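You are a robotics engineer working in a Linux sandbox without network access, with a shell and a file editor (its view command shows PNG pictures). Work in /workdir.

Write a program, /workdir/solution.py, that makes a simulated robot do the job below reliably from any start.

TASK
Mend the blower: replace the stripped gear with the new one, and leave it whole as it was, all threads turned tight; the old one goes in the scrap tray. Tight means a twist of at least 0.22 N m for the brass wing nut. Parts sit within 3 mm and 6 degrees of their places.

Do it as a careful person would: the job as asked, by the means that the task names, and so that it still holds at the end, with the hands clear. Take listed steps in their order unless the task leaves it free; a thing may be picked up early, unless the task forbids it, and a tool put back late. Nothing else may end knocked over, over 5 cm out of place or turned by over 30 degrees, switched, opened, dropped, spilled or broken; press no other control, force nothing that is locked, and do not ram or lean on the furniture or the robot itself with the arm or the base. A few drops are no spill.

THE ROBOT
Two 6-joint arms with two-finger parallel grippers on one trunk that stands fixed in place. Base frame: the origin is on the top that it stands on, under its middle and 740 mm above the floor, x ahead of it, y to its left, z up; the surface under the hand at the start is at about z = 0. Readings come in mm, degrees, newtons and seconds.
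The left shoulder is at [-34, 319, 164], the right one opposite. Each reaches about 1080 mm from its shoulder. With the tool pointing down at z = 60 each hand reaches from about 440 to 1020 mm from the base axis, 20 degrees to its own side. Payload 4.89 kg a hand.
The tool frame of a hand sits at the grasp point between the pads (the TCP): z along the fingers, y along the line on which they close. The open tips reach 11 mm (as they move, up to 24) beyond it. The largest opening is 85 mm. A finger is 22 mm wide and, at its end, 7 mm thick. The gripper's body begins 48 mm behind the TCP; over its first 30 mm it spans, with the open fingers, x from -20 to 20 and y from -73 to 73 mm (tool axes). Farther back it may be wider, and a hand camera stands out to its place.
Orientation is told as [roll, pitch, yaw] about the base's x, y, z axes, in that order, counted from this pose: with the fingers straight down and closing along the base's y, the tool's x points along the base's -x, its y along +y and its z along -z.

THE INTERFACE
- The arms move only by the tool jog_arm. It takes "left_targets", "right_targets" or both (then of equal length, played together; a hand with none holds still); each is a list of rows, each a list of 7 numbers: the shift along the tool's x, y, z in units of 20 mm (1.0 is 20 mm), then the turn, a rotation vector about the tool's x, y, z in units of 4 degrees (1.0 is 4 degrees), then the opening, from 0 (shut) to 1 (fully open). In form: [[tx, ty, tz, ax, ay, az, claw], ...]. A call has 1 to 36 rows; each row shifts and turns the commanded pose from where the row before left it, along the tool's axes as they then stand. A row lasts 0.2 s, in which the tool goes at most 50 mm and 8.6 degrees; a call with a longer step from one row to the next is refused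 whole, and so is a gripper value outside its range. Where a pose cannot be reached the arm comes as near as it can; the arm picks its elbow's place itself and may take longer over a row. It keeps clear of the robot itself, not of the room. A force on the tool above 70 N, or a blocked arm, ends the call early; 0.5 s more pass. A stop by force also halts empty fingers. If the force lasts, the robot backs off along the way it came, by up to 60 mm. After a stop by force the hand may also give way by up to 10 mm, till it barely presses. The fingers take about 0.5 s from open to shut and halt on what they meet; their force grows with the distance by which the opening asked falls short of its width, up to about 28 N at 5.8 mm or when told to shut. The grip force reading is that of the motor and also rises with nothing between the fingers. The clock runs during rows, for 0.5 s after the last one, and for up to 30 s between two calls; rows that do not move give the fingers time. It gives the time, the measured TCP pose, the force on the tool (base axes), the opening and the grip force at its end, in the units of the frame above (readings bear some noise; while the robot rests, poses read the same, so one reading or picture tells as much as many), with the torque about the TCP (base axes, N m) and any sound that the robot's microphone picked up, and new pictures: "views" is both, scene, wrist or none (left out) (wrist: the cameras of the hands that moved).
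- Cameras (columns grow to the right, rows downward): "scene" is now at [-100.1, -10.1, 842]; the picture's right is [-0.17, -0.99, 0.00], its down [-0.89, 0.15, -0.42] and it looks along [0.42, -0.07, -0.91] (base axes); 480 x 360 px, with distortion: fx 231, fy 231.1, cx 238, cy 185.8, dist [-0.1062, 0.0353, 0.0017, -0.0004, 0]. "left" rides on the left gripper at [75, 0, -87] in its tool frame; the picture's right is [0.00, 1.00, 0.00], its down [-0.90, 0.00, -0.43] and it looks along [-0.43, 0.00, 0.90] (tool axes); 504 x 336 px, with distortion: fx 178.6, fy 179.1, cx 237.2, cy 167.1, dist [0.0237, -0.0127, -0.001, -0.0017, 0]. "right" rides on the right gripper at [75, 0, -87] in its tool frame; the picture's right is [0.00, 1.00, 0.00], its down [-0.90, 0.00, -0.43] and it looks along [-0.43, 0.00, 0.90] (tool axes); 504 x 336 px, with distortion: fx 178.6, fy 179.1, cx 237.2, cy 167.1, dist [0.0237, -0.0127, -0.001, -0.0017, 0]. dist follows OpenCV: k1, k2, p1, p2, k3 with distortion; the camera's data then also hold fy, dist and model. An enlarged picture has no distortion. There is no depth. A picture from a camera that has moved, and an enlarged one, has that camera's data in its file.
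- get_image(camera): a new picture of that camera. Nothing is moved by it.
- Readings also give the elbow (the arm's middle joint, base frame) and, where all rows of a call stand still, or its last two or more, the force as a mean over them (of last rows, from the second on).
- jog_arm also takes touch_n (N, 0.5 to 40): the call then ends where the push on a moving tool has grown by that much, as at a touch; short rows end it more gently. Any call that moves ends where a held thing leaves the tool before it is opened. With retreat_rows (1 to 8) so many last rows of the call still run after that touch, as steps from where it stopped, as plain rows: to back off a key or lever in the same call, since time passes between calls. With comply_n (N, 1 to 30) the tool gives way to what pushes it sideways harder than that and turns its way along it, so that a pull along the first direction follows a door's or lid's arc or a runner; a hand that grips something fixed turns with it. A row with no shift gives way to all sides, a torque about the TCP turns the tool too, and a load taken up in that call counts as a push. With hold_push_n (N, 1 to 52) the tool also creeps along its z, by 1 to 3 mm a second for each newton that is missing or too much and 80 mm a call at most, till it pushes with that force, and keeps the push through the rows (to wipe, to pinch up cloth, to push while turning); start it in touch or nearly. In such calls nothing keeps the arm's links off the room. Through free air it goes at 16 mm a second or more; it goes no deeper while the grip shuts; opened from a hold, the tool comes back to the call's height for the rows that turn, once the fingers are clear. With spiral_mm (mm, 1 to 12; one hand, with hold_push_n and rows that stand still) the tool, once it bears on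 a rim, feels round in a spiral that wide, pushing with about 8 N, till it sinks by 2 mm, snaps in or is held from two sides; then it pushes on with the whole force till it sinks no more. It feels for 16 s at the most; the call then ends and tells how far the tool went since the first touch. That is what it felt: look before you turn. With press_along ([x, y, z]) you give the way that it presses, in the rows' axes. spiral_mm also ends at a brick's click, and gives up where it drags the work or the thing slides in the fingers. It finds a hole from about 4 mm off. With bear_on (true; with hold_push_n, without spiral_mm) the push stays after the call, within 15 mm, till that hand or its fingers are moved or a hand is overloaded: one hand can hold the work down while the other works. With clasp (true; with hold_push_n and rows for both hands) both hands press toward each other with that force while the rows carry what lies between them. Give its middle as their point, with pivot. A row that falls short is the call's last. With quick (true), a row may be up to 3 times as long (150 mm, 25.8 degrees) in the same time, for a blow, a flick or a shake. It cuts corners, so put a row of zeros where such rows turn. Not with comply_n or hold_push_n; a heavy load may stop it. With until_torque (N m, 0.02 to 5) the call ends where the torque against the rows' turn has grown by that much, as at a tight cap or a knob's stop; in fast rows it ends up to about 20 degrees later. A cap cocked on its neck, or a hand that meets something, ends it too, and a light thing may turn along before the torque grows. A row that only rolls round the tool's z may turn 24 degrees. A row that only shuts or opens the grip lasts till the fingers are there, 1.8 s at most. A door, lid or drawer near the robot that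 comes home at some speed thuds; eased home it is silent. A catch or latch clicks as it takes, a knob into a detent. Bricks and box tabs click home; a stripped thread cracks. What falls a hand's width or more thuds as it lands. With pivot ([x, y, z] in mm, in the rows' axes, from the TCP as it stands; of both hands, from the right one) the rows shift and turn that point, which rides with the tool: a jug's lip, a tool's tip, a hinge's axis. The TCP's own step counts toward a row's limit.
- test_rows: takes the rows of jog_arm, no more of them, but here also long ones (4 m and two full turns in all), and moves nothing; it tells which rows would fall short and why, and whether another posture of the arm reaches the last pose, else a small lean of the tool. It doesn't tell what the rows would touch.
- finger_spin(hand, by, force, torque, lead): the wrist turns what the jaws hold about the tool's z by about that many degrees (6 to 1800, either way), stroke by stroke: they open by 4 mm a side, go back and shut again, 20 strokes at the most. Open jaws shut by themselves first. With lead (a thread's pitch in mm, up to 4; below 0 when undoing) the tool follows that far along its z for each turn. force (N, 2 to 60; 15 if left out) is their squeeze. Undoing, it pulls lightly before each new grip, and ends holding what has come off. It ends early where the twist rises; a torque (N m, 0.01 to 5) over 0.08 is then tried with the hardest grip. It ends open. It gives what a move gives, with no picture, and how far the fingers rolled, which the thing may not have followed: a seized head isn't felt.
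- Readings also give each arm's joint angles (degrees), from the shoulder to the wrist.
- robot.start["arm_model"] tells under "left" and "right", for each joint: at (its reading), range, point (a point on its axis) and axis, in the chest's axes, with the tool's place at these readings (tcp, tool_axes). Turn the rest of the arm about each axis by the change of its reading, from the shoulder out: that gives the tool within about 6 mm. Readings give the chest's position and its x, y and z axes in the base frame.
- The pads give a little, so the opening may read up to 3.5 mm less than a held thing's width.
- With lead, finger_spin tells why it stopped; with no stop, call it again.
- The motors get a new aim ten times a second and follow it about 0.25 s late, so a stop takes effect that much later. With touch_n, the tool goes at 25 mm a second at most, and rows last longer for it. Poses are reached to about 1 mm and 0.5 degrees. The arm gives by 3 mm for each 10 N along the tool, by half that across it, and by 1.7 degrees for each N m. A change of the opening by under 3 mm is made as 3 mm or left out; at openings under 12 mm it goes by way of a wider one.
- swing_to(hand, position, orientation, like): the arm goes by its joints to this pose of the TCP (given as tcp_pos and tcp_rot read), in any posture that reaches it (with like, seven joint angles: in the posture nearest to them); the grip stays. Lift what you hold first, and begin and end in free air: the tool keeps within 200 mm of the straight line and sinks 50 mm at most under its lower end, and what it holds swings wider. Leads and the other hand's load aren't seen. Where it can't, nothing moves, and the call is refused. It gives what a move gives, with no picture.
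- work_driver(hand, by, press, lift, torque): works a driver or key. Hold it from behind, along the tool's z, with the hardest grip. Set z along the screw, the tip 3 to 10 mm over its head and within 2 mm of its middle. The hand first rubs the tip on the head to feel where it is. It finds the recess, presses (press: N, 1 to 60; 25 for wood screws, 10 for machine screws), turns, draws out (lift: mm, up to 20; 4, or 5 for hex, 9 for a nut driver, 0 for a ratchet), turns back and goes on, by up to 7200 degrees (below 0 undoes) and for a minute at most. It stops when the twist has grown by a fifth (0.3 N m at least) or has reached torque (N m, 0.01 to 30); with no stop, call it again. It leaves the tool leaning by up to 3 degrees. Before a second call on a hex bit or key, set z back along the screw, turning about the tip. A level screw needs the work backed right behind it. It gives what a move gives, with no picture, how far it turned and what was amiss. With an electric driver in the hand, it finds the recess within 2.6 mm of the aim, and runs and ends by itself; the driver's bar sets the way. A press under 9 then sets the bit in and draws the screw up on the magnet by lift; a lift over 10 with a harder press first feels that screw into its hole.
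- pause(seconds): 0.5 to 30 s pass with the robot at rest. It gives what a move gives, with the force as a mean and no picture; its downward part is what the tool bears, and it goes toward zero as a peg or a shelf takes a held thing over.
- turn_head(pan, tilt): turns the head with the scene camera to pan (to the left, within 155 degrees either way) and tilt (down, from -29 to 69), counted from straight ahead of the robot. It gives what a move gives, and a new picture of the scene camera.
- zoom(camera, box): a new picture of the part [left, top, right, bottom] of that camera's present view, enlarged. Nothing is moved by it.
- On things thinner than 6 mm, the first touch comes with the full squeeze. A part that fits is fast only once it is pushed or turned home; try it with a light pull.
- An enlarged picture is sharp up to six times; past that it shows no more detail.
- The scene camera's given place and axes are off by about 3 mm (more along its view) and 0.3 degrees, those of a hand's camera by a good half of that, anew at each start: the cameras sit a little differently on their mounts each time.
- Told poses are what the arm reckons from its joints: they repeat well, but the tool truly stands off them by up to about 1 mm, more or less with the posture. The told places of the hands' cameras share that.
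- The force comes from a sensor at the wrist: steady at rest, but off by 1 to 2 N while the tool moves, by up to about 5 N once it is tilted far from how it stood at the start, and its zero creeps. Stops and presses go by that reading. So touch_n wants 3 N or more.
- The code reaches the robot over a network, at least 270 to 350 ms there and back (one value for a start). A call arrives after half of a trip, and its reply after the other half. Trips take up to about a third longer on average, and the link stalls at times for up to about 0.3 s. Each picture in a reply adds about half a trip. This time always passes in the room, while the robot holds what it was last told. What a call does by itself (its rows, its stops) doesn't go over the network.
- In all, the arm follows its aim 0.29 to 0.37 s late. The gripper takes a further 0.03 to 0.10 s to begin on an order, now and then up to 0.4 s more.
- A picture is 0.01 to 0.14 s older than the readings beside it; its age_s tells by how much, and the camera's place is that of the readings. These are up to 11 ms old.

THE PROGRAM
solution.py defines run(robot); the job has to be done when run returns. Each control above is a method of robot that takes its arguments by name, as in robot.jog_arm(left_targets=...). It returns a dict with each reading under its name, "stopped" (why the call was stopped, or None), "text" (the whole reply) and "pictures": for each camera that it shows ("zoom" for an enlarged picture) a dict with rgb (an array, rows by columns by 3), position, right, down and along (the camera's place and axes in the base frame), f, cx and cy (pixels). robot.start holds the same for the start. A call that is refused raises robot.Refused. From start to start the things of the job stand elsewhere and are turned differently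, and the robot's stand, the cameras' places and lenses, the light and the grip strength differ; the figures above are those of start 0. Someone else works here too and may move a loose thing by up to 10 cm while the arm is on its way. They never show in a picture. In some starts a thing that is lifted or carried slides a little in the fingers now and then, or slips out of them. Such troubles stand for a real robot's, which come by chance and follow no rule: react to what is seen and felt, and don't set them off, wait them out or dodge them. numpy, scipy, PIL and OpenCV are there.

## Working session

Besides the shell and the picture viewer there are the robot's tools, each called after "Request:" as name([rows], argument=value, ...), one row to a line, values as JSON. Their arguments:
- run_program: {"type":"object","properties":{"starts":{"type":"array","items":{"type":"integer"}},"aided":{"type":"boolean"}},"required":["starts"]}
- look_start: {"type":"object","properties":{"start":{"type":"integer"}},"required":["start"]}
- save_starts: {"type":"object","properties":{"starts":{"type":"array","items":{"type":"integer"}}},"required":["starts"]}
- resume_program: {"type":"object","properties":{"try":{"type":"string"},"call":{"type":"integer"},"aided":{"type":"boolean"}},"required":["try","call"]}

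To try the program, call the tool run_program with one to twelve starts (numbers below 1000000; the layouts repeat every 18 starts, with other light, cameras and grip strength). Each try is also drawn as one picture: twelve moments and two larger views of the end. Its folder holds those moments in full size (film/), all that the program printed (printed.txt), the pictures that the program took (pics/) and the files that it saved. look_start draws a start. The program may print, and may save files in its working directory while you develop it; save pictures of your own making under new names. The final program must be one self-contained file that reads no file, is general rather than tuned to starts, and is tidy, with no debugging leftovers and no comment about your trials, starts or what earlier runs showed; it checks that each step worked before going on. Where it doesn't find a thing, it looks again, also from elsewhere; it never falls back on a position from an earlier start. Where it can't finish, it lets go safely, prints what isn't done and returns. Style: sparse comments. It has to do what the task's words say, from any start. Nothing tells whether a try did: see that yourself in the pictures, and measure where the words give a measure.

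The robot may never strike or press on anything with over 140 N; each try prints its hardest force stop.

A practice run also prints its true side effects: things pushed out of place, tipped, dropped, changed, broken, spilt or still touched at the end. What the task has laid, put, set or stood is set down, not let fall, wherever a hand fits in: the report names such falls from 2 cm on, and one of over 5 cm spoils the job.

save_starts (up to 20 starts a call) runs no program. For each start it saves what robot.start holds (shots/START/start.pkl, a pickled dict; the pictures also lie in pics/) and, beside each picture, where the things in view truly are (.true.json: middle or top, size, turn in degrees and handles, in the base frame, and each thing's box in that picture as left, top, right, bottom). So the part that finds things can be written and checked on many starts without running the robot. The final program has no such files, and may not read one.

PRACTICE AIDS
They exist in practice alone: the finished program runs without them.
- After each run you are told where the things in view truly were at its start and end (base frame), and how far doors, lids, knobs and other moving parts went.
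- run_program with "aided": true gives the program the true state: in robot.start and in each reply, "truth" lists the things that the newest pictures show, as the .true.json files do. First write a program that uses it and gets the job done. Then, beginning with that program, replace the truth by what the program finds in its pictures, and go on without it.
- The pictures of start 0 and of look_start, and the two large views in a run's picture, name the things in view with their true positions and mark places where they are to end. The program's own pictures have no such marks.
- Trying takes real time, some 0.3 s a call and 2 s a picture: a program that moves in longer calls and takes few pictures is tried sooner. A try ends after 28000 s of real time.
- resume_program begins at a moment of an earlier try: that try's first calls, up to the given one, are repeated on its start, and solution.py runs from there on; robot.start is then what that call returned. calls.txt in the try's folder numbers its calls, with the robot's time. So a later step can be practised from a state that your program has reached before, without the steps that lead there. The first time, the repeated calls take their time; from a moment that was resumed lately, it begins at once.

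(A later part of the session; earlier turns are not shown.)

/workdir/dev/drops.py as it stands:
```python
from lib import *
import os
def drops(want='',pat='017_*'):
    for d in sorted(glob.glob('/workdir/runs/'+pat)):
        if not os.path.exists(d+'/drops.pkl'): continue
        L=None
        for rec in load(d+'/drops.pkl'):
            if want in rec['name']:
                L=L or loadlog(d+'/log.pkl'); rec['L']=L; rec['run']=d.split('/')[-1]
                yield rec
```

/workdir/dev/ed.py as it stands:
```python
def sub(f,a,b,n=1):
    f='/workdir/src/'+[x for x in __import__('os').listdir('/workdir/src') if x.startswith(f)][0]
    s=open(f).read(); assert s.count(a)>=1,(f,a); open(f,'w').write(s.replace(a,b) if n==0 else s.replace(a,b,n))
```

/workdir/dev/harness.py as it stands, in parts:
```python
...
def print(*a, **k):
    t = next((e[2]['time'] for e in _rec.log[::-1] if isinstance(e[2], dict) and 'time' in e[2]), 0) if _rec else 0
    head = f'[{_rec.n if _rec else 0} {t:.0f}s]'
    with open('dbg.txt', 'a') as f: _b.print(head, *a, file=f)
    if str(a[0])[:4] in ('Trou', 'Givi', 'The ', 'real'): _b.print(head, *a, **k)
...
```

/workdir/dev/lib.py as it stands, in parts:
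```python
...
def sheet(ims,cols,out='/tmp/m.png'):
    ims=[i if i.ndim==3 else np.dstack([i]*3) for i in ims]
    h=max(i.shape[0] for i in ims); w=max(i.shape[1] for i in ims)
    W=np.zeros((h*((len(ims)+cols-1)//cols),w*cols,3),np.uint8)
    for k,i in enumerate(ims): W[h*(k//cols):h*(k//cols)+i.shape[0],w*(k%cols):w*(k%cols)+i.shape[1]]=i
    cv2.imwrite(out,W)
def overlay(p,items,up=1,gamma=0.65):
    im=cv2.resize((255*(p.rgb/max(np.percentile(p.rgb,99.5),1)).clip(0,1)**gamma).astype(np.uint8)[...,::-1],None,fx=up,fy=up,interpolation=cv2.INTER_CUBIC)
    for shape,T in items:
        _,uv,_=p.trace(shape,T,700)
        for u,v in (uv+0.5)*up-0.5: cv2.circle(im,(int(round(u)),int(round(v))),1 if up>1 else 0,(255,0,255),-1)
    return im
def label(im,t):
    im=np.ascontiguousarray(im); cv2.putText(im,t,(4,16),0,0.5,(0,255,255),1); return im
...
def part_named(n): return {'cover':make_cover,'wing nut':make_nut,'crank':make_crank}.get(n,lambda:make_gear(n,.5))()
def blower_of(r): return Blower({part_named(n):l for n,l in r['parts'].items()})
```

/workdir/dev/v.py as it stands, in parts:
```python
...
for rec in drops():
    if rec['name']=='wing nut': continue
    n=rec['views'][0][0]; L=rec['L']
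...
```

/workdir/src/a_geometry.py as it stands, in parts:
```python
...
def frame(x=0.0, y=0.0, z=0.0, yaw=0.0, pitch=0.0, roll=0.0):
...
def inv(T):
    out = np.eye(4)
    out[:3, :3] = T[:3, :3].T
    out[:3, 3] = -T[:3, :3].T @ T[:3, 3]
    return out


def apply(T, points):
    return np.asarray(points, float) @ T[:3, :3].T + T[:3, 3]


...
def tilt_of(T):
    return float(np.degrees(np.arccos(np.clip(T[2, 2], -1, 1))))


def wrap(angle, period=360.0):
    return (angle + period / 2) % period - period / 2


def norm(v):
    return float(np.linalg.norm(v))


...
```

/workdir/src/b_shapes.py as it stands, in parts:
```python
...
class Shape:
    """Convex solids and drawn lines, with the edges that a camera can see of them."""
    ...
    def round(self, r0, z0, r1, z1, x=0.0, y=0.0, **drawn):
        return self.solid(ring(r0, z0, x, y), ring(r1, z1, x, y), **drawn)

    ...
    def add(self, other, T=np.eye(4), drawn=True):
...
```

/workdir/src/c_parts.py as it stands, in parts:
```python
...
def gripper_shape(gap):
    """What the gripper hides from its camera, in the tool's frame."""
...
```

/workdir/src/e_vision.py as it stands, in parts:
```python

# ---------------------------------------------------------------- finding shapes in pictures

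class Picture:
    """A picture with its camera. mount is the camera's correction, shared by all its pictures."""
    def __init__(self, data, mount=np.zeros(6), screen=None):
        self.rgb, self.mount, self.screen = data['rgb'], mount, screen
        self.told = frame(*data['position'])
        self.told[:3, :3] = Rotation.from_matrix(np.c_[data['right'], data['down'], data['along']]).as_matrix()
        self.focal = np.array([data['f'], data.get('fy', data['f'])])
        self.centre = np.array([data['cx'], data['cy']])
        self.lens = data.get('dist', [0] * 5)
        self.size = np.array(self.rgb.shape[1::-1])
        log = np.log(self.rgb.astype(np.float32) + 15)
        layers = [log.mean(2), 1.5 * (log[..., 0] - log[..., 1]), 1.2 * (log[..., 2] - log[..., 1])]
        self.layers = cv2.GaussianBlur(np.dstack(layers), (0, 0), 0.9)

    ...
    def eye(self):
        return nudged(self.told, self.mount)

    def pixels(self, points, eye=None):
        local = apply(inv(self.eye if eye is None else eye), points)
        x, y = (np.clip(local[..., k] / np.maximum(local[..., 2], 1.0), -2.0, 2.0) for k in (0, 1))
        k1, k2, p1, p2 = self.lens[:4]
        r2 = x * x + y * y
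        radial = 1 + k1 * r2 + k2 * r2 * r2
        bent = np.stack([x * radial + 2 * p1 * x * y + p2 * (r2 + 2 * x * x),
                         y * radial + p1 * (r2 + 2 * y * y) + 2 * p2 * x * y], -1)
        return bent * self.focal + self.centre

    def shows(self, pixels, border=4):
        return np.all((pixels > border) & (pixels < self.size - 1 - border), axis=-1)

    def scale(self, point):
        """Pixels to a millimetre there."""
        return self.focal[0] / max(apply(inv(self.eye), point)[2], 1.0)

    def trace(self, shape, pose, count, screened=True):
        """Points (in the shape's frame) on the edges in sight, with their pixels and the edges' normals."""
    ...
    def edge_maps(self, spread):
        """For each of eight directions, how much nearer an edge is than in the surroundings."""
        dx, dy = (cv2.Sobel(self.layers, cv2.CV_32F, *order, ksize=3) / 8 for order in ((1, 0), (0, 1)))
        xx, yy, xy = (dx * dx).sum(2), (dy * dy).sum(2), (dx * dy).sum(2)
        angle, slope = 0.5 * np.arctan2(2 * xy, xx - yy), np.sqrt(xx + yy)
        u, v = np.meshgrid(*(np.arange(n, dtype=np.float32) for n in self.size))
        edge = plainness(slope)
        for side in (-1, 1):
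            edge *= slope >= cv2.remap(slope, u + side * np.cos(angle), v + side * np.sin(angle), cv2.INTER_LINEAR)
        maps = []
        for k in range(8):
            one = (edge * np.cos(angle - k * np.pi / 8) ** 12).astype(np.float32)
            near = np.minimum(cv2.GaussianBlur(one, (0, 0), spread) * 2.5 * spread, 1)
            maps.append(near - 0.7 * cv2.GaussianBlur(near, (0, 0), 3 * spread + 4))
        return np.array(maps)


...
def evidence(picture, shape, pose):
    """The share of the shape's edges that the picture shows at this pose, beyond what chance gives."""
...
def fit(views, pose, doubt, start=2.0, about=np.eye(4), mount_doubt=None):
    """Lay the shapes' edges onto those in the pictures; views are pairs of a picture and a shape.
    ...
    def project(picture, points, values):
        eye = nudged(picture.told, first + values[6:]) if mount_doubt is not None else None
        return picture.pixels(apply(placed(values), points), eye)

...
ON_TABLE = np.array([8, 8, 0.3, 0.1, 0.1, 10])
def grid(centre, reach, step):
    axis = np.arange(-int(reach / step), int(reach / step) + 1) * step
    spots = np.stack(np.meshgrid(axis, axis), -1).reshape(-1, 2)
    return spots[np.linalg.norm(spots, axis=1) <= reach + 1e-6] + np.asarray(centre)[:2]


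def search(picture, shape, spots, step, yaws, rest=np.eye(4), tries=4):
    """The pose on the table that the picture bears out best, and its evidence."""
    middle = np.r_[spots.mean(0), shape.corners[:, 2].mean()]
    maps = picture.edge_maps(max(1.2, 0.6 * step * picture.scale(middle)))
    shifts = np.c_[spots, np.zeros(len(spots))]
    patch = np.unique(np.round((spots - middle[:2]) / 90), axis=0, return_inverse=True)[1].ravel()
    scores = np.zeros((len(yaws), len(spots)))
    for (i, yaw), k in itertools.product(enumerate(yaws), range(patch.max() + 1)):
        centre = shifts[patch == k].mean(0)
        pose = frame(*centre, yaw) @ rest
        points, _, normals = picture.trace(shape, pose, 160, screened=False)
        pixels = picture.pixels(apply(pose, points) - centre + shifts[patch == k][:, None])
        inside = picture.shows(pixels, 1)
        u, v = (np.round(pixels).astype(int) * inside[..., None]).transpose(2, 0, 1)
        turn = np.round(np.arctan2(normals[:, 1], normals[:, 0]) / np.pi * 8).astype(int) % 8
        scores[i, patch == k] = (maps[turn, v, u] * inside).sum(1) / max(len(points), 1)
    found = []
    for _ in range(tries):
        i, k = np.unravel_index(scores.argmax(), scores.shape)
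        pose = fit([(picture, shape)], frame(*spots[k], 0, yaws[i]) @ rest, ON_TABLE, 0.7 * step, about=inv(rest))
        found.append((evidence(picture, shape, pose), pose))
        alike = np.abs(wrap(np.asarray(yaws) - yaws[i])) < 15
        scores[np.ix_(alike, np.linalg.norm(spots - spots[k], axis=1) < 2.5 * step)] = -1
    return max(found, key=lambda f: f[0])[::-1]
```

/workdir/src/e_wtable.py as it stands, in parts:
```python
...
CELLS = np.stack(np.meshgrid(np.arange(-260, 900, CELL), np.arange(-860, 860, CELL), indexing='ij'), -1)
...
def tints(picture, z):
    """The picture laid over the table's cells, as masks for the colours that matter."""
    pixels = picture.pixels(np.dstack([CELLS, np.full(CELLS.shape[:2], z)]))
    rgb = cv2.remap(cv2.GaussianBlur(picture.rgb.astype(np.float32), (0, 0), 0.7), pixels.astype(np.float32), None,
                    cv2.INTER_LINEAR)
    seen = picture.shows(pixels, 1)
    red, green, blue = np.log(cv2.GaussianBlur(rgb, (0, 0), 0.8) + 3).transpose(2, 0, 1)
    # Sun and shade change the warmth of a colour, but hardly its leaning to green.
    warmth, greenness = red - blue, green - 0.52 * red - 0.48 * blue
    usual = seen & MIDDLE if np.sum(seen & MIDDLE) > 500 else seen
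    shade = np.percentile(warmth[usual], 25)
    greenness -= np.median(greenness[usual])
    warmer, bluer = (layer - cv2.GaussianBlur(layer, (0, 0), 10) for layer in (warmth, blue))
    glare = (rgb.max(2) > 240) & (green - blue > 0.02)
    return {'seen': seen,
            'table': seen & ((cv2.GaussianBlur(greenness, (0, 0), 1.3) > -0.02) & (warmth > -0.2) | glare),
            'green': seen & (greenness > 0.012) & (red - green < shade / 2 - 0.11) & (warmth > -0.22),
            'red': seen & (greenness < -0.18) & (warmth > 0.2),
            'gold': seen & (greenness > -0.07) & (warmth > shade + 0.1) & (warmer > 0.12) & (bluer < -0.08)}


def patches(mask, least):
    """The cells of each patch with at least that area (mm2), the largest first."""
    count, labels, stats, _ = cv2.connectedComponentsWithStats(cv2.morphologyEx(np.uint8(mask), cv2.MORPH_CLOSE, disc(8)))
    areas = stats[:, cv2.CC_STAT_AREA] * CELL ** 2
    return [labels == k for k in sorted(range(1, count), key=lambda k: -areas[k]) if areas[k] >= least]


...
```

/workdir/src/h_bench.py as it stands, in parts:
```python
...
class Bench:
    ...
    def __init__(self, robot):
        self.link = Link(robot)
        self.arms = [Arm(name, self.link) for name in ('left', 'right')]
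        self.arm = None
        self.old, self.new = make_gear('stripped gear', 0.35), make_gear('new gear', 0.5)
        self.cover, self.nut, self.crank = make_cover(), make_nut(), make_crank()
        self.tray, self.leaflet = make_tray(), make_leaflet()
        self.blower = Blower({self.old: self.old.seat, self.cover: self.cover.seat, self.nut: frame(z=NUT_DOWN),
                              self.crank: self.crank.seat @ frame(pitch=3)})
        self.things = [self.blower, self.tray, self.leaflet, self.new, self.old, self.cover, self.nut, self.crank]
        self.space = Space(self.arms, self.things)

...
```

View /tmp/m.png

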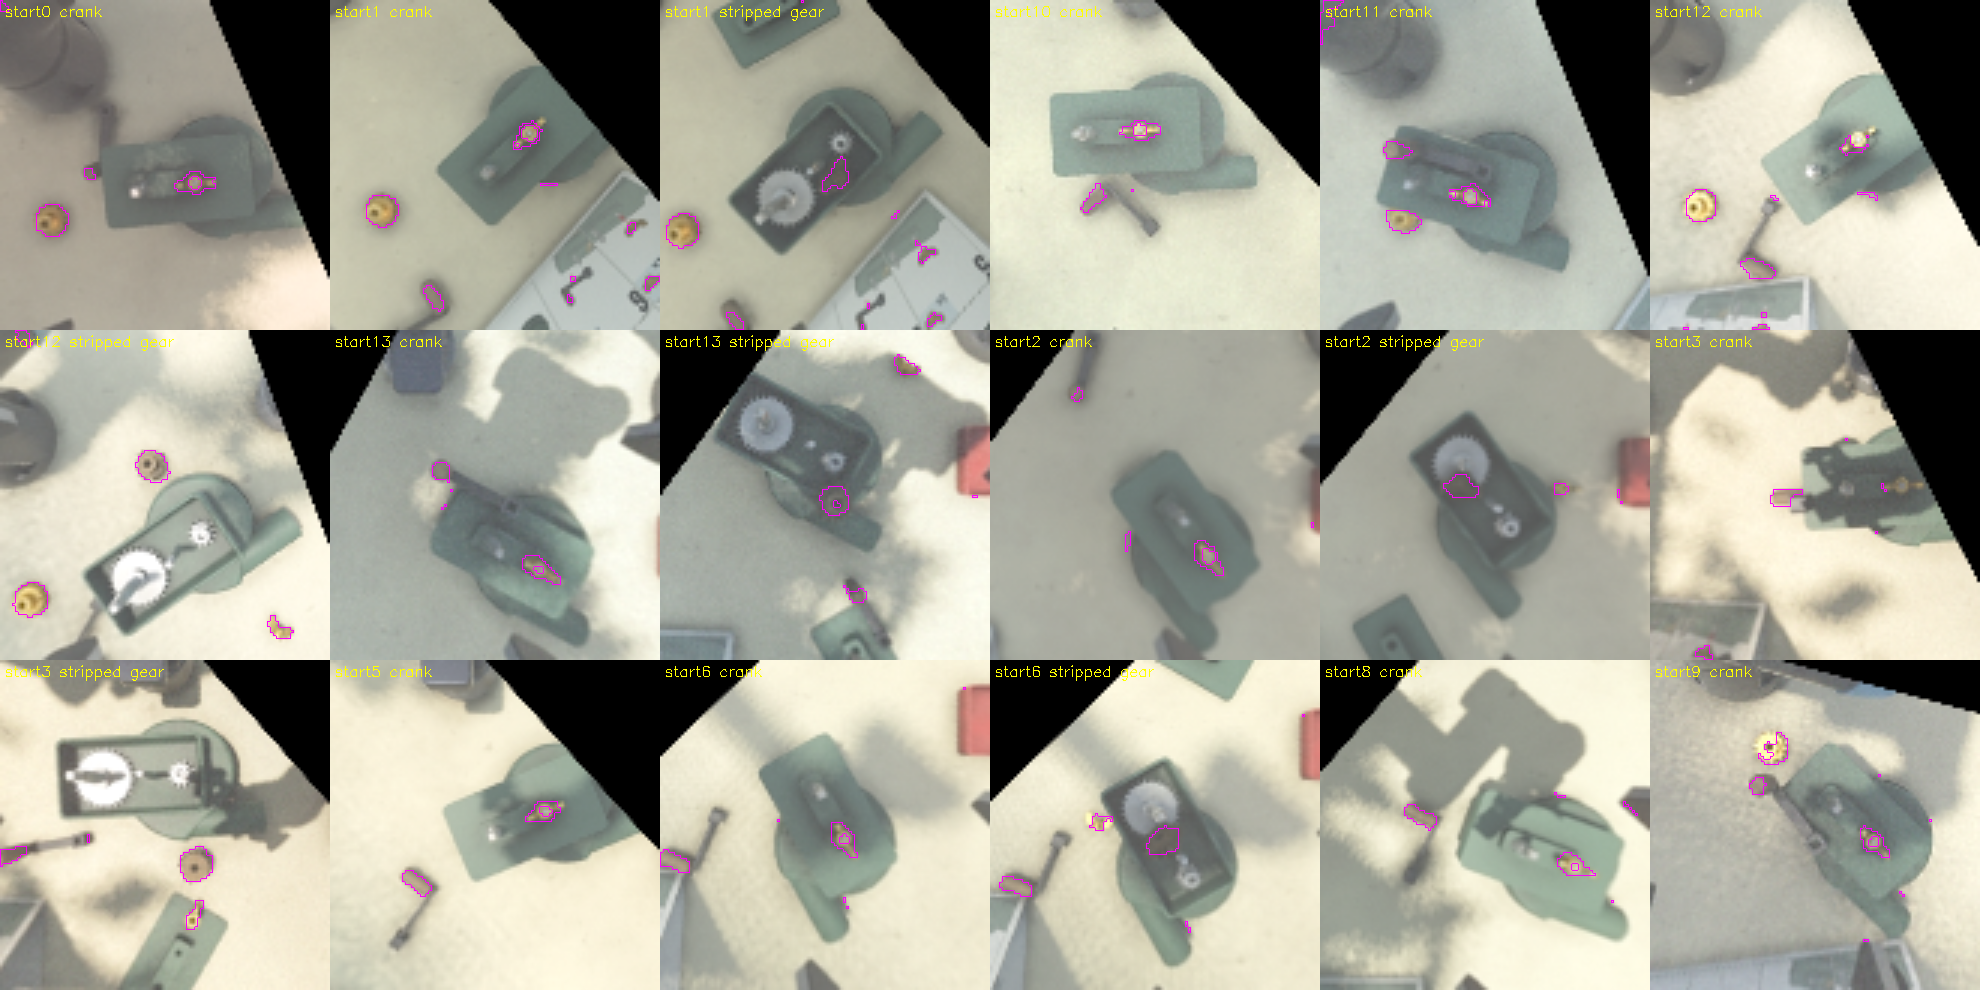

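```bash
cd /workdir && cp -r src /tmp/src_016 && python - <<'EOF'
import sys; sys.path.insert(0,'dev')
from ed import sub
s=open('src/e_vision.py').read()
a=s.index('def search(')
s=s[:a]+'''def matches(picture, maps, shape, attitude, shifts):
    """How well the shape's edges lie on those of the maps, for each shift of it."""
    centre = shifts.mean(0)
    points, _, normals = picture.trace(shape, frame(*centre) @ attitude, 120, screened=False)
    if not len(points):
        return np.zeros(len(shifts))
    seen = inv(picture.eye)
    local = np.float32(apply(seen @ attitude, points).T)[:, None] + np.float32(seen[:3, :3] @ shifts.T)[..., None]
    u, v = picture.project(*local)
    turn = np.round(np.arctan2(normals[:, 1], normals[:, 0]) / np.pi * 8) % 8
    height = maps.shape[1]
    row = np.clip(v, 0, height - 1) + np.float32(turn * height)
    return cv2.remap(maps.reshape(8 * height, -1), u, row, cv2.INTER_NEAREST).mean(1)


def search(picture, shape, spots, step, yaws, rest=np.eye(4), tries=4):
    """The pose on the table that the picture bears out best, and its evidence."""
    middle = np.r_[spots.mean(0), shape.corners[:, 2].mean()]
    maps = picture.edge_maps(max(1.2, 0.6 * step * picture.scale(middle)))
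    shifts = np.c_[spots, np.zeros(len(spots))]
    patch = np.unique(np.round((spots - middle[:2]) / 90), axis=0, return_inverse=True)[1].ravel()
    scores = np.zeros((len(yaws), len(spots)))
    for (i, yaw), k in itertools.product(enumerate(yaws), range(patch.max() + 1)):
        scores[i, patch == k] = matches(picture, maps, shape, frame(yaw=yaw) @ rest, shifts[patch == k])
    found = []
    for _ in range(tries):
        i, k = np.unravel_index(scores.argmax(), scores.shape)
        pose = fit([(picture, shape)], frame(*spots[k], 0, yaws[i]) @ rest, ON_TABLE, 0.7 * step, about=inv(rest))
        found.append((evidence(picture, shape, pose), pose))
        alike = np.abs(wrap(np.asarray(yaws) - yaws[i])) < 15
        scores[np.ix_(alike, np.linalg.norm(spots - spots[k], axis=1) < 2.5 * step)] = -1
    return max(found, key=lambda f: f[0])[::-1]


def attitudes(step, period, most_tilt):
    """Rotations about step degrees apart, for a shape that repeats round its z with that period."""
    for tilt in np.linspace(0, most_tilt, round(most_tilt / step) + 1):
        for toward in np.linspace(0, 360, max(1, round(360 * np.sin(np.radians(tilt)) / step)), endpoint=False):
            for yaw in np.linspace(0, period, max(2, round(period / step)), endpoint=False):
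                yield frame(yaw=toward, pitch=tilt) @ frame(yaw=yaw - toward)


def search_freely(pictures, shape, turns, shifts, step, tries=24):
    """Like search, in several pictures at once, for a shape that may lie in any of those attitudes."""
    maps = [picture.edge_maps(max(1.2, 0.6 * step * picture.scale(shifts.mean(0)))) for picture in pictures]
    leads = []
    for attitude in turns:
        scores = sum(matches(picture, one, shape, attitude, shifts) for picture, one in zip(pictures, maps))
        leads.append((scores.max(), frame(*shifts[scores.argmax()]) @ attitude))
    views, about = [(picture, shape) for picture in pictures], frame(*shape.corners.mean(0))
    found = []
    for _, pose in sorted(leads, key=lambda lead: -lead[0])[:tries]:
        for start in (step, step / 2):
            pose = fit(views, pose, [5, 5, 5, 10, 10, 10], start, about)
        found.append((np.mean([evidence(picture, shape, pose) for picture in pictures]), pose))
    print('    ranks', np.round([f[0] for f in found], 2))  #dbg
    return max(found, key=lambda f: f[0])[::-1]
'''
a=s.index('    def pixels(self'); b=s.index('    def shows(')
s=s[:a]+'''    def project(self, x, y, z):
        """Column and row of points in the camera's frame."""
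        z = np.maximum(z, 1)
        x, y = x / z, y / z
        if any(self.lens):
            k1, k2, p1, p2 = self.lens[:4]
            x, y = np.clip(x, -2, 2), np.clip(y, -2, 2)
            r2 = x * x + y * y
            radial = 1 + k1 * r2 + k2 * r2 * r2
            x, y = x * radial + 2 * p1 * x * y + p2 * (r2 + 2 * x * x), y * radial + p1 * (r2 + 2 * y * y) + 2 * p2 * x * y
        return x * self.focal[0] + self.centre[0], y * self.focal[1] + self.centre[1]

    def pixels(self, points, eye=None):
        return np.stack(self.project(*np.moveaxis(apply(inv(self.eye if eye is None else eye), points), -1, 0)), -1)

'''+s[b:]
s=s.replace("self.focal = np.array([data['f'], data.get('fy', data['f'])])","self.focal = float(data['f']), float(data.get('fy', data['f']))")
s=s.replace("self.centre = np.array([data['cx'], data['cy']])","self.centre = float(data['cx']), float(data['cy'])")
s=s.replace("self.lens = data.get('dist', [0] * 5)","self.lens = [float(k) for k in data.get('dist', [])]")
s=s.replace("        return np.array(maps)\n","        maps = np.array(maps)\n        maps[:, [0, -1]] = 0\n        return maps\n")
open('src/e_vision.py','w').write(s)
sub('e_w',"""    warmer, bluer = (layer - cv2.GaussianBlur(layer, (0, 0), 10) for layer in (warmth, blue))""","""    warmer, bluer, redder = (layer - cv2.GaussianBlur(layer, (0, 0), 10) for layer in (warmth, blue, red - green))""")
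sub('e_w',"""            'gold':""","""            'brown': seen & (greenness > -0.13) & (warmer > 0.07) & (redder > 0.05) & (bluer < -0.02),
            'gold':""")
EOF
grep -n "focal\|\.centre\|\.lens" src/*.py; nproc
cat > dev/t_free.py <<'EOF'
from drops import *
from multiprocessing import Pool
cv2.setNumThreads(1)
SET={'wing nut':(18,180,(0,0,9),'gold'),'stripped gear':(15,180,(0,0,10),'brown'),'crank':(13,180,(83.4,0,38),'brown')}
def scene(rec,part):
    sc=Shape(); B=blower_of(rec)
    sc.add(B.rough,rec['things']['blower'])
    return sc
def one(k):
    rec=RECS[k]; L=rec['L']; part=part_named(rec['name']); step,mt,mark,col=SET[rec['name']]
    whole=Picture(list(L[rec['views'][0][0]-1][2]['pictures'].values())[0],rec['mount'])
    pics=[]
    for n,at,gap in rec['views'][1:] if rec['name']!='crank' else rec['views']:
        sc=scene(rec,part); sc.add(gripper_shape(gap),at,drawn=False)
        pics.append(Picture(L[n][2]['pictures']['zoom'],rec['mount'],sc))
    m=tints(whole,40)[col]; eye=whole.eye[:3,3]
    cs=[np.r_[CELLS[p].mean(0),40] for p in patches(m,60)]
    if rec['name']=='crank':
        known=[rec['things'][n][:3,3]+[0,0,10] for n in ('wing nut','new gear')]
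        cs=[c for c in cs if min(norm(whole.pixels(c)-whole.pixels(q)) for q in known)>14]
        c=min(cs[:3],key=lambda c:norm(c[:2]-rec['last'][:2,3]))
    else:
        t=np.array(rec['truth']['centre']); c=min(cs,key=lambda c:norm(whole.pixels(c)-whole.pixels(t)))
    ray=np.array([eye+(c-eye)*(z-eye[2])/(c[2]-eye[2]) for z in np.arange(5,135,5.)])
    shifts=np.array([np.r_[s,p[2]] for p in ray for s in grid(p,12,3)])
    turns=[A@frame(*-np.array(mark,float)) for A in attitudes(step,part.period,mt)]
    t0=time.time()
    pose,score=search_freely(pics,part.shape,turns,shifts,3)
    mid=apply(pose,part.middle)
    print(rec['run'],rec['name'],len(turns),len(shifts),'score',round(score,2),[round(evidence(p,part.shape,pose),2) for p in pics],'tilt',round(tilt_of(pose)),'err',mid-rec['truth']['centre'] if rec['name']!='crank' else mid,round(time.time()-t0),flush=True)
    return [label(overlay(p,[(part.shape,pose)]),f"{rec['run']} {score:.2f}") for p in pics[:2]],pose
RECS=list(drops(sys.argv[1]))
with Pool(4) as P: out=P.map(one,range(len(RECS)),1)
sheet([i for o,_ in out for i in o[:int(sys.argv[2])]],4)
pickle.dump({r['run']:o[1] for r,o in zip(RECS,out)},open(f'/workdir/dev/fallen_{sys.argv[1]}.pkl','wb'))
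EOF
cd dev; OMP_NUM_THREADS=1 OPENBLAS_NUM_THREADS=1 python t_free.py nut 1
```

```text
src/e_vision.py:12:        self.focal = float(data['f']), float(data.get('fy', data['f']))
src/e_vision.py:13:        self.centre = float(data['cx']), float(data['cy'])
src/e_vision.py:14:        self.lens = [float(k) for k in data.get('dist', [])]
src/e_vision.py:28:        if any(self.lens):
src/e_vision.py:29:            k1, k2, p1, p2 = self.lens[:4]
src/e_vision.py:34:        return x * self.focal[0] + self.centre[0], y * self.focal[1] + self.centre[1]
src/e_vision.py:44:        return self.focal[0] / max(apply(inv(self.eye), point)[2], 1.0)
2
    ranks [0.67 0.67 0.67 0.67 0.67 0.67 0.67 0.35 0.68 0.22 0.68 0.67 0.36 0.34 0.36 0.67 0.67 0.3  0.36 0.33 0.25 0.67 0.22 0.24]
017_start11 wing nut 1280 1274 score 0.68 [0.68, 0.67] tilt 0 err [-0.4  -0.9   0.25] 29
    ranks [0.7  0.69 0.7  0.7  0.69 0.69 0.7  0.7  0.7  0.7  0.7  0.7  0.19 0.69 0.22 0.36 0.7  0.7  0.2  0.69 0.2  0.13 0.37 0.23]
017_start0 wing nut 1280 1274 score 0.7 [0.69, 0.7] tilt 0 err [-0.23  1.    0.47] 29
    ranks [0.42 0.42 0.42 0.42 0.42 0.42 0.42 0.42 0.42 0.42 0.41 0.42 0.42 0.42 0.42 0.42 0.25 0.41 0.42 0.42 0.42 0.42 0.42 0.42]
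017_start12 wing nut 1280 1274 score 0.42 [0.37, 0.47] tilt 101 err [-1.02  0.16 -0.99] 29
    ranks [0.59 0.59 0.59 0.59 0.59 0.59 0.59 0.59 0.59 0.59 0.59 0.59 0.59 0.24 0.59 0.59 0.3  0.27 0.59 0.59 0.59 0.59 0.59 0.59]
017_start1 wing nut 1280 1274 score 0.59 [0.59, 0.59] tilt 33 err [ 0.57 -0.52  0.42] 30
    ranks [0.27 0.59 0.59 0.28 0.32 0.27 0.59 0.26 0.59 0.59 0.15 0.59 0.59 0.32 0.22 0.59 0.59 0.23 0.27 0.27 0.17 0.22 0.34 0.34]
017_start5 wing nut 1280 1274 score 0.59 [0.59, 0.59] tilt 48 err [ 0.65  0.58 -0.34] 26
    ranks [0.52 0.52 0.52 0.52 0.52 0.52 0.18 0.25 0.52 0.24 0.32 0.25 0.22 0.2  0.27 0.32 0.52 0.24 0.19 0.52 0.21 0.15 0.19 0.14]
017_start3 wing nut 1280 1274 score 0.52 [0.59, 0.45] tilt 179 err [-0.03 -0.69  1.1 ] 26
    ranks [0.46 0.46 0.46 0.46 0.45 0.46 0.46 0.46 0.46 0.45 0.46 0.46 0.46 0.46 0.46 0.46 0.46 0.46 0.46 0.46 0.46 0.46 0.17 0.46]
017_start13 wing nut 1280 1274 score 0.46 [0.35, 0.57] tilt 104 err [-0.21 -0.16 -0.33] 27
    ranks [0.59 0.59 0.59 0.59 0.59 0.59 0.59 0.59 0.59 0.59 0.22 0.59 0.59 0.2  0.25 0.24 0.59 0.23 0.59 0.18 0.59 0.59 0.33 0.18]
017_start2 wing nut 1280 1274 score 0.59 [0.56, 0.63] tilt 0 err [-0.33 -0.3   1.98] 29
    ranks [0.55 0.56 0.55 0.55 0.55 0.55 0.55 0.55 0.56 0.55 0.56 0.55 0.55 0.55 0.55 0.55 0.55 0.56 0.56 0.55 0.55 0.55 0.17 0.14]
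017_start8 wing nut 1280 1274 score 0.56 [0.51, 0.6] tilt 103 err [-0.54  1.15  0.83] 19
    ranks [0.44 0.44 0.44 0.44 0.25 0.32 0.44 0.18 0.29 0.44 0.13 0.15 0.14 0.44 0.39 0.19 0.44 0.16 0.06 0.44 0.19 0.13 0.   0.17]
017_start9 wing nut 1280 1274 score 0.44 [0.41, 0.48] tilt 78 err [-0.05 -2.3   0.26] 19
    ranks [0.52 0.52 0.52 0.52 0.52 0.52 0.52 0.52 0.52 0.52 0.52 0.52 0.52 0.39 0.52 0.52 0.52 0.52 0.52 0.52 0.52 0.39 0.22 0.52]
017_start6 wing nut 1280 1274 score 0.52 [0.47, 0.58] tilt 104 err [ 0.26 -1.31  1.95] 20
```

View /tmp/m.png

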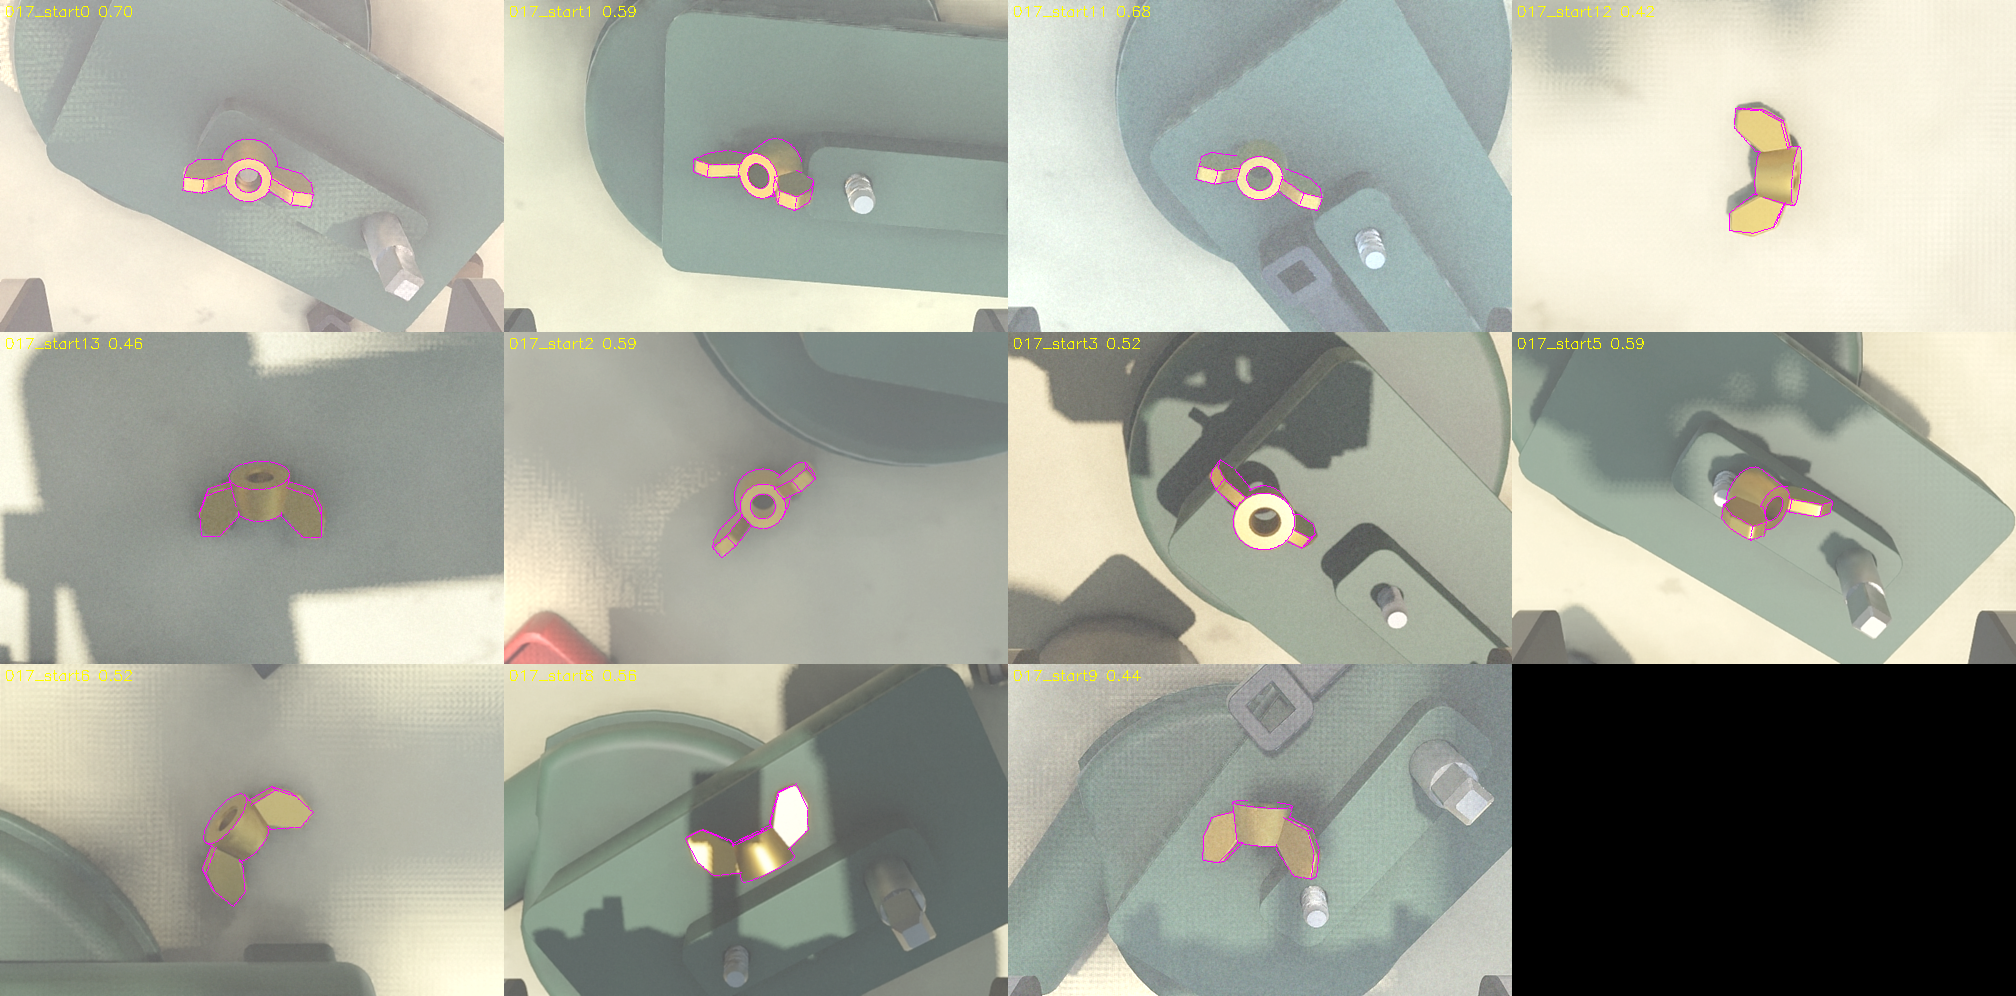

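```bash
cd /workdir/dev; export OMP_NUM_THREADS=1 OPENBLAS_NUM_THREADS=1; sed -i 's/Pool(4)/Pool(2)/; s/(13,180,(83/(17,180,(83/' t_free.py; python t_free.py gear 2; cp /tmp/m.png /tmp/m2.png; python t_free.py crank 1
```

```text
    ranks [0.29 0.29 0.08 0.29 0.08 0.2  0.29 0.2  0.03 0.13 0.09 0.07 0.07 0.29 0.02 0.2  0.06 0.07 0.18 0.13 0.09 0.29 0.05 0.29]
017_start1 stripped gear 368 1274 score 0.29 [0.31, 0.27] tilt 116 err [-0.26 -0.55  1.52] 8
    ranks [0.33 0.33 0.33 0.33 0.29 0.33 0.33 0.32 0.33 0.33 0.29 0.33 0.16 0.33 0.28 0.33 0.33 0.2  0.27 0.3  0.33 0.33 0.3  0.12]
017_start12 stripped gear 368 1274 score 0.33 [0.36, 0.3] tilt 0 err [ 0.32  0.18 -1.18] 12
    ranks [0.28 0.27 0.28 0.28 0.28 0.06 0.28 0.28 0.28 0.27 0.28 0.1  0.06 0.08 0.27 0.05 0.28 0.07 0.28 0.04 0.28 0.05 0.13 0.28]
017_start13 stripped gear 368 1274 score 0.28 [0.27, 0.3] tilt 0 err [-0.83  0.48 -0.76] 10
    ranks [0.22 0.22 0.11 0.06 0.1  0.09 0.09 0.13 0.1  0.12 0.22 0.08 0.07 0.04 0.13 0.04 0.11 0.06 0.06 0.03 0.11 0.06 0.23 0.22]
017_start2 stripped gear 368 1274 score 0.23 [0.25, 0.21] tilt 123 err [-0.13 -0.24  1.68] 8
    ranks [0.38 0.38 0.38 0.38 0.38 0.37 0.28 0.18 0.28 0.38 0.39 0.39 0.37 0.27 0.38 0.38 0.38 0.27 0.38 0.37 0.38 0.27 0.15 0.38]
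017_start3 stripped gear 368 1274 score 0.39 [0.39, 0.38] tilt 179 err [ 1.05 -1.24  1.14] 13
    ranks [0.23 0.23 0.13 0.08 0.11 0.13 0.08 0.09 0.07 0.1  0.09 0.07 0.23 0.13 0.05 0.09 0.06 0.05 0.23 0.06 0.06 0.04 0.07 0.04]
017_start6 stripped gear 368 1274 score 0.23 [0.26, 0.19] tilt 111 err [ 0.29 -1.06  0.85] 11
    ranks [0.07 0.14 0.08 0.11 0.12 0.11 0.11 0.08 0.1  0.12 0.14 0.09 0.13 0.13 0.15 0.12 0.15 0.13 0.1  0.14 0.13 0.11 0.11 0.14]
017_start0 crank 3108 1274 score 0.15 [0.45, 0.0, 0.0] tilt 133 err [   0.34 -512.25   24.53] 25
    ranks [ 0.03  0.04  0.03  0.    0.    0.    0.    0.    0.05 -0.   -0.    0.    0.    0.    0.04  0.    0.    0.    0.04  0.    0.02  0.   -0.    0.04]
017_start1 crank 3108 1274 score 0.05 [0.15, 0.0, 0.0] tilt 32 err [ 432.53 -336.63  116.8 ] 27
    ranks [0.26 0.31 0.26 0.31 0.25 0.28 0.28 0.27 0.25 0.28 0.2  0.21 0.2  0.17 0.19 0.23 0.25 0.23 0.24 0.18 0.21 0.21 0.25 0.21]
017_start10 crank 3108 1274 score 0.31 [0.38, 0.21, 0.34] tilt 87 err [319.35 -67.22 -28.74] 29
    ranks [0.43 0.43 0.43 0.22 0.43 0.24 0.3  0.16 0.2  0.3  0.12 0.12 0.15 0.03 0.12 0.28 0.12 0.09 0.15 0.08 0.12 0.19 0.28 0.26]
017_start11 crank 3108 1274 score 0.43 [0.42, 0.4, 0.48] tilt 5 err [ 213.12 -309.37  114.64] 35
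    ranks [0.27 0.23 0.28 0.34 0.28 0.14 0.24 0.16 0.1  0.14 0.34 0.14 0.13 0.24 0.23 0.16 0.19 0.27 0.34 0.17 0.12 0.23 0.24 0.18]
017_start12 crank 3108 1274 score 0.34 [0.22, 0.34, 0.45] tilt 88 err [ 344.6  -277.55    9.35] 30
    ranks [0.06 0.11 0.   0.09 0.08 0.1  0.07 0.   0.   0.   0.   0.   0.14 0.1  0.09 0.11 0.08 0.07 0.07 0.08 0.   0.   0.1  0.08]
017_start13 crank 3108 1274 score 0.14 [0.41, 0.0, 0.0] tilt 104 err [-24.15 311.71  99.46] 28
    ranks [0.21 0.25 0.17 0.19 0.21 0.21 0.13 0.22 0.17 0.23 0.18 0.13 0.16 0.17 0.19 0.14 0.14 0.16 0.17 0.14 0.16 0.11 0.22 0.22]
017_start2 crank 3108 1274 score 0.25 [0.21, 0.55, 0.0] tilt 15 err [120.05  21.17  -5.34] 30
    ranks [0.33 0.25 0.32 0.33 0.28 0.32 0.28 0.17 0.29 0.33 0.27 0.26 0.25 0.27 0.24 0.14 0.31 0.4  0.13 0.15 0.31 0.14 0.25 0.29]
017_start3 crank 3108 1274 score 0.4 [0.41, 0.21, 0.59] tilt 91 err [ 177.93 -126.24  -23.03] 32
    ranks [0.23 0.16 0.09 0.23 0.1  0.23 0.23 0.12 0.15 0.1  0.23 0.23 0.14 0.1  0.13 0.09 0.08 0.1  0.16 0.14 0.09 0.13 0.13 0.09]
017_start6 crank 3108 1274 score 0.23 [0.29, 0.0, 0.42] tilt 88 err [497.51 -37.49  13.04] 23
    ranks [0.28 0.29 0.32 0.34 0.32 0.34 0.33 0.27 0.23 0.27 0.28 0.24 0.37 0.26 0.37 0.25 0.34 0.24 0.22 0.37 0.21 0.27 0.34 0.22]
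017_start5 crank 3108 1274 score 0.37 [0.29, 0.39, 0.43] tilt 87 err [353.16 -83.62  10.44] 33
    ranks [0.32 0.2  0.22 0.35 0.24 0.24 0.19 0.35 0.2  0.35 0.35 0.24 0.29 0.2  0.18 0.21 0.2  0.25 0.16 0.35 0.12 0.22 0.22 0.22]
017_start8 crank 3108 1274 score 0.35 [0.35, 0.32, 0.37] tilt 89 err [336.64 -12.07  10.69] 30
    ranks [0.47 0.27 0.22 0.47 0.47 0.21 0.47 0.18 0.14 0.26 0.12 0.18 0.16 0.25 0.13 0.11 0.13 0.1  0.18 0.18 0.11 0.09 0.12 0.14]
017_start9 crank 3108 1274 score 0.47 [0.48, 0.51, 0.42] tilt 7 err [ 274.91 -338.75  112.92] 32
```

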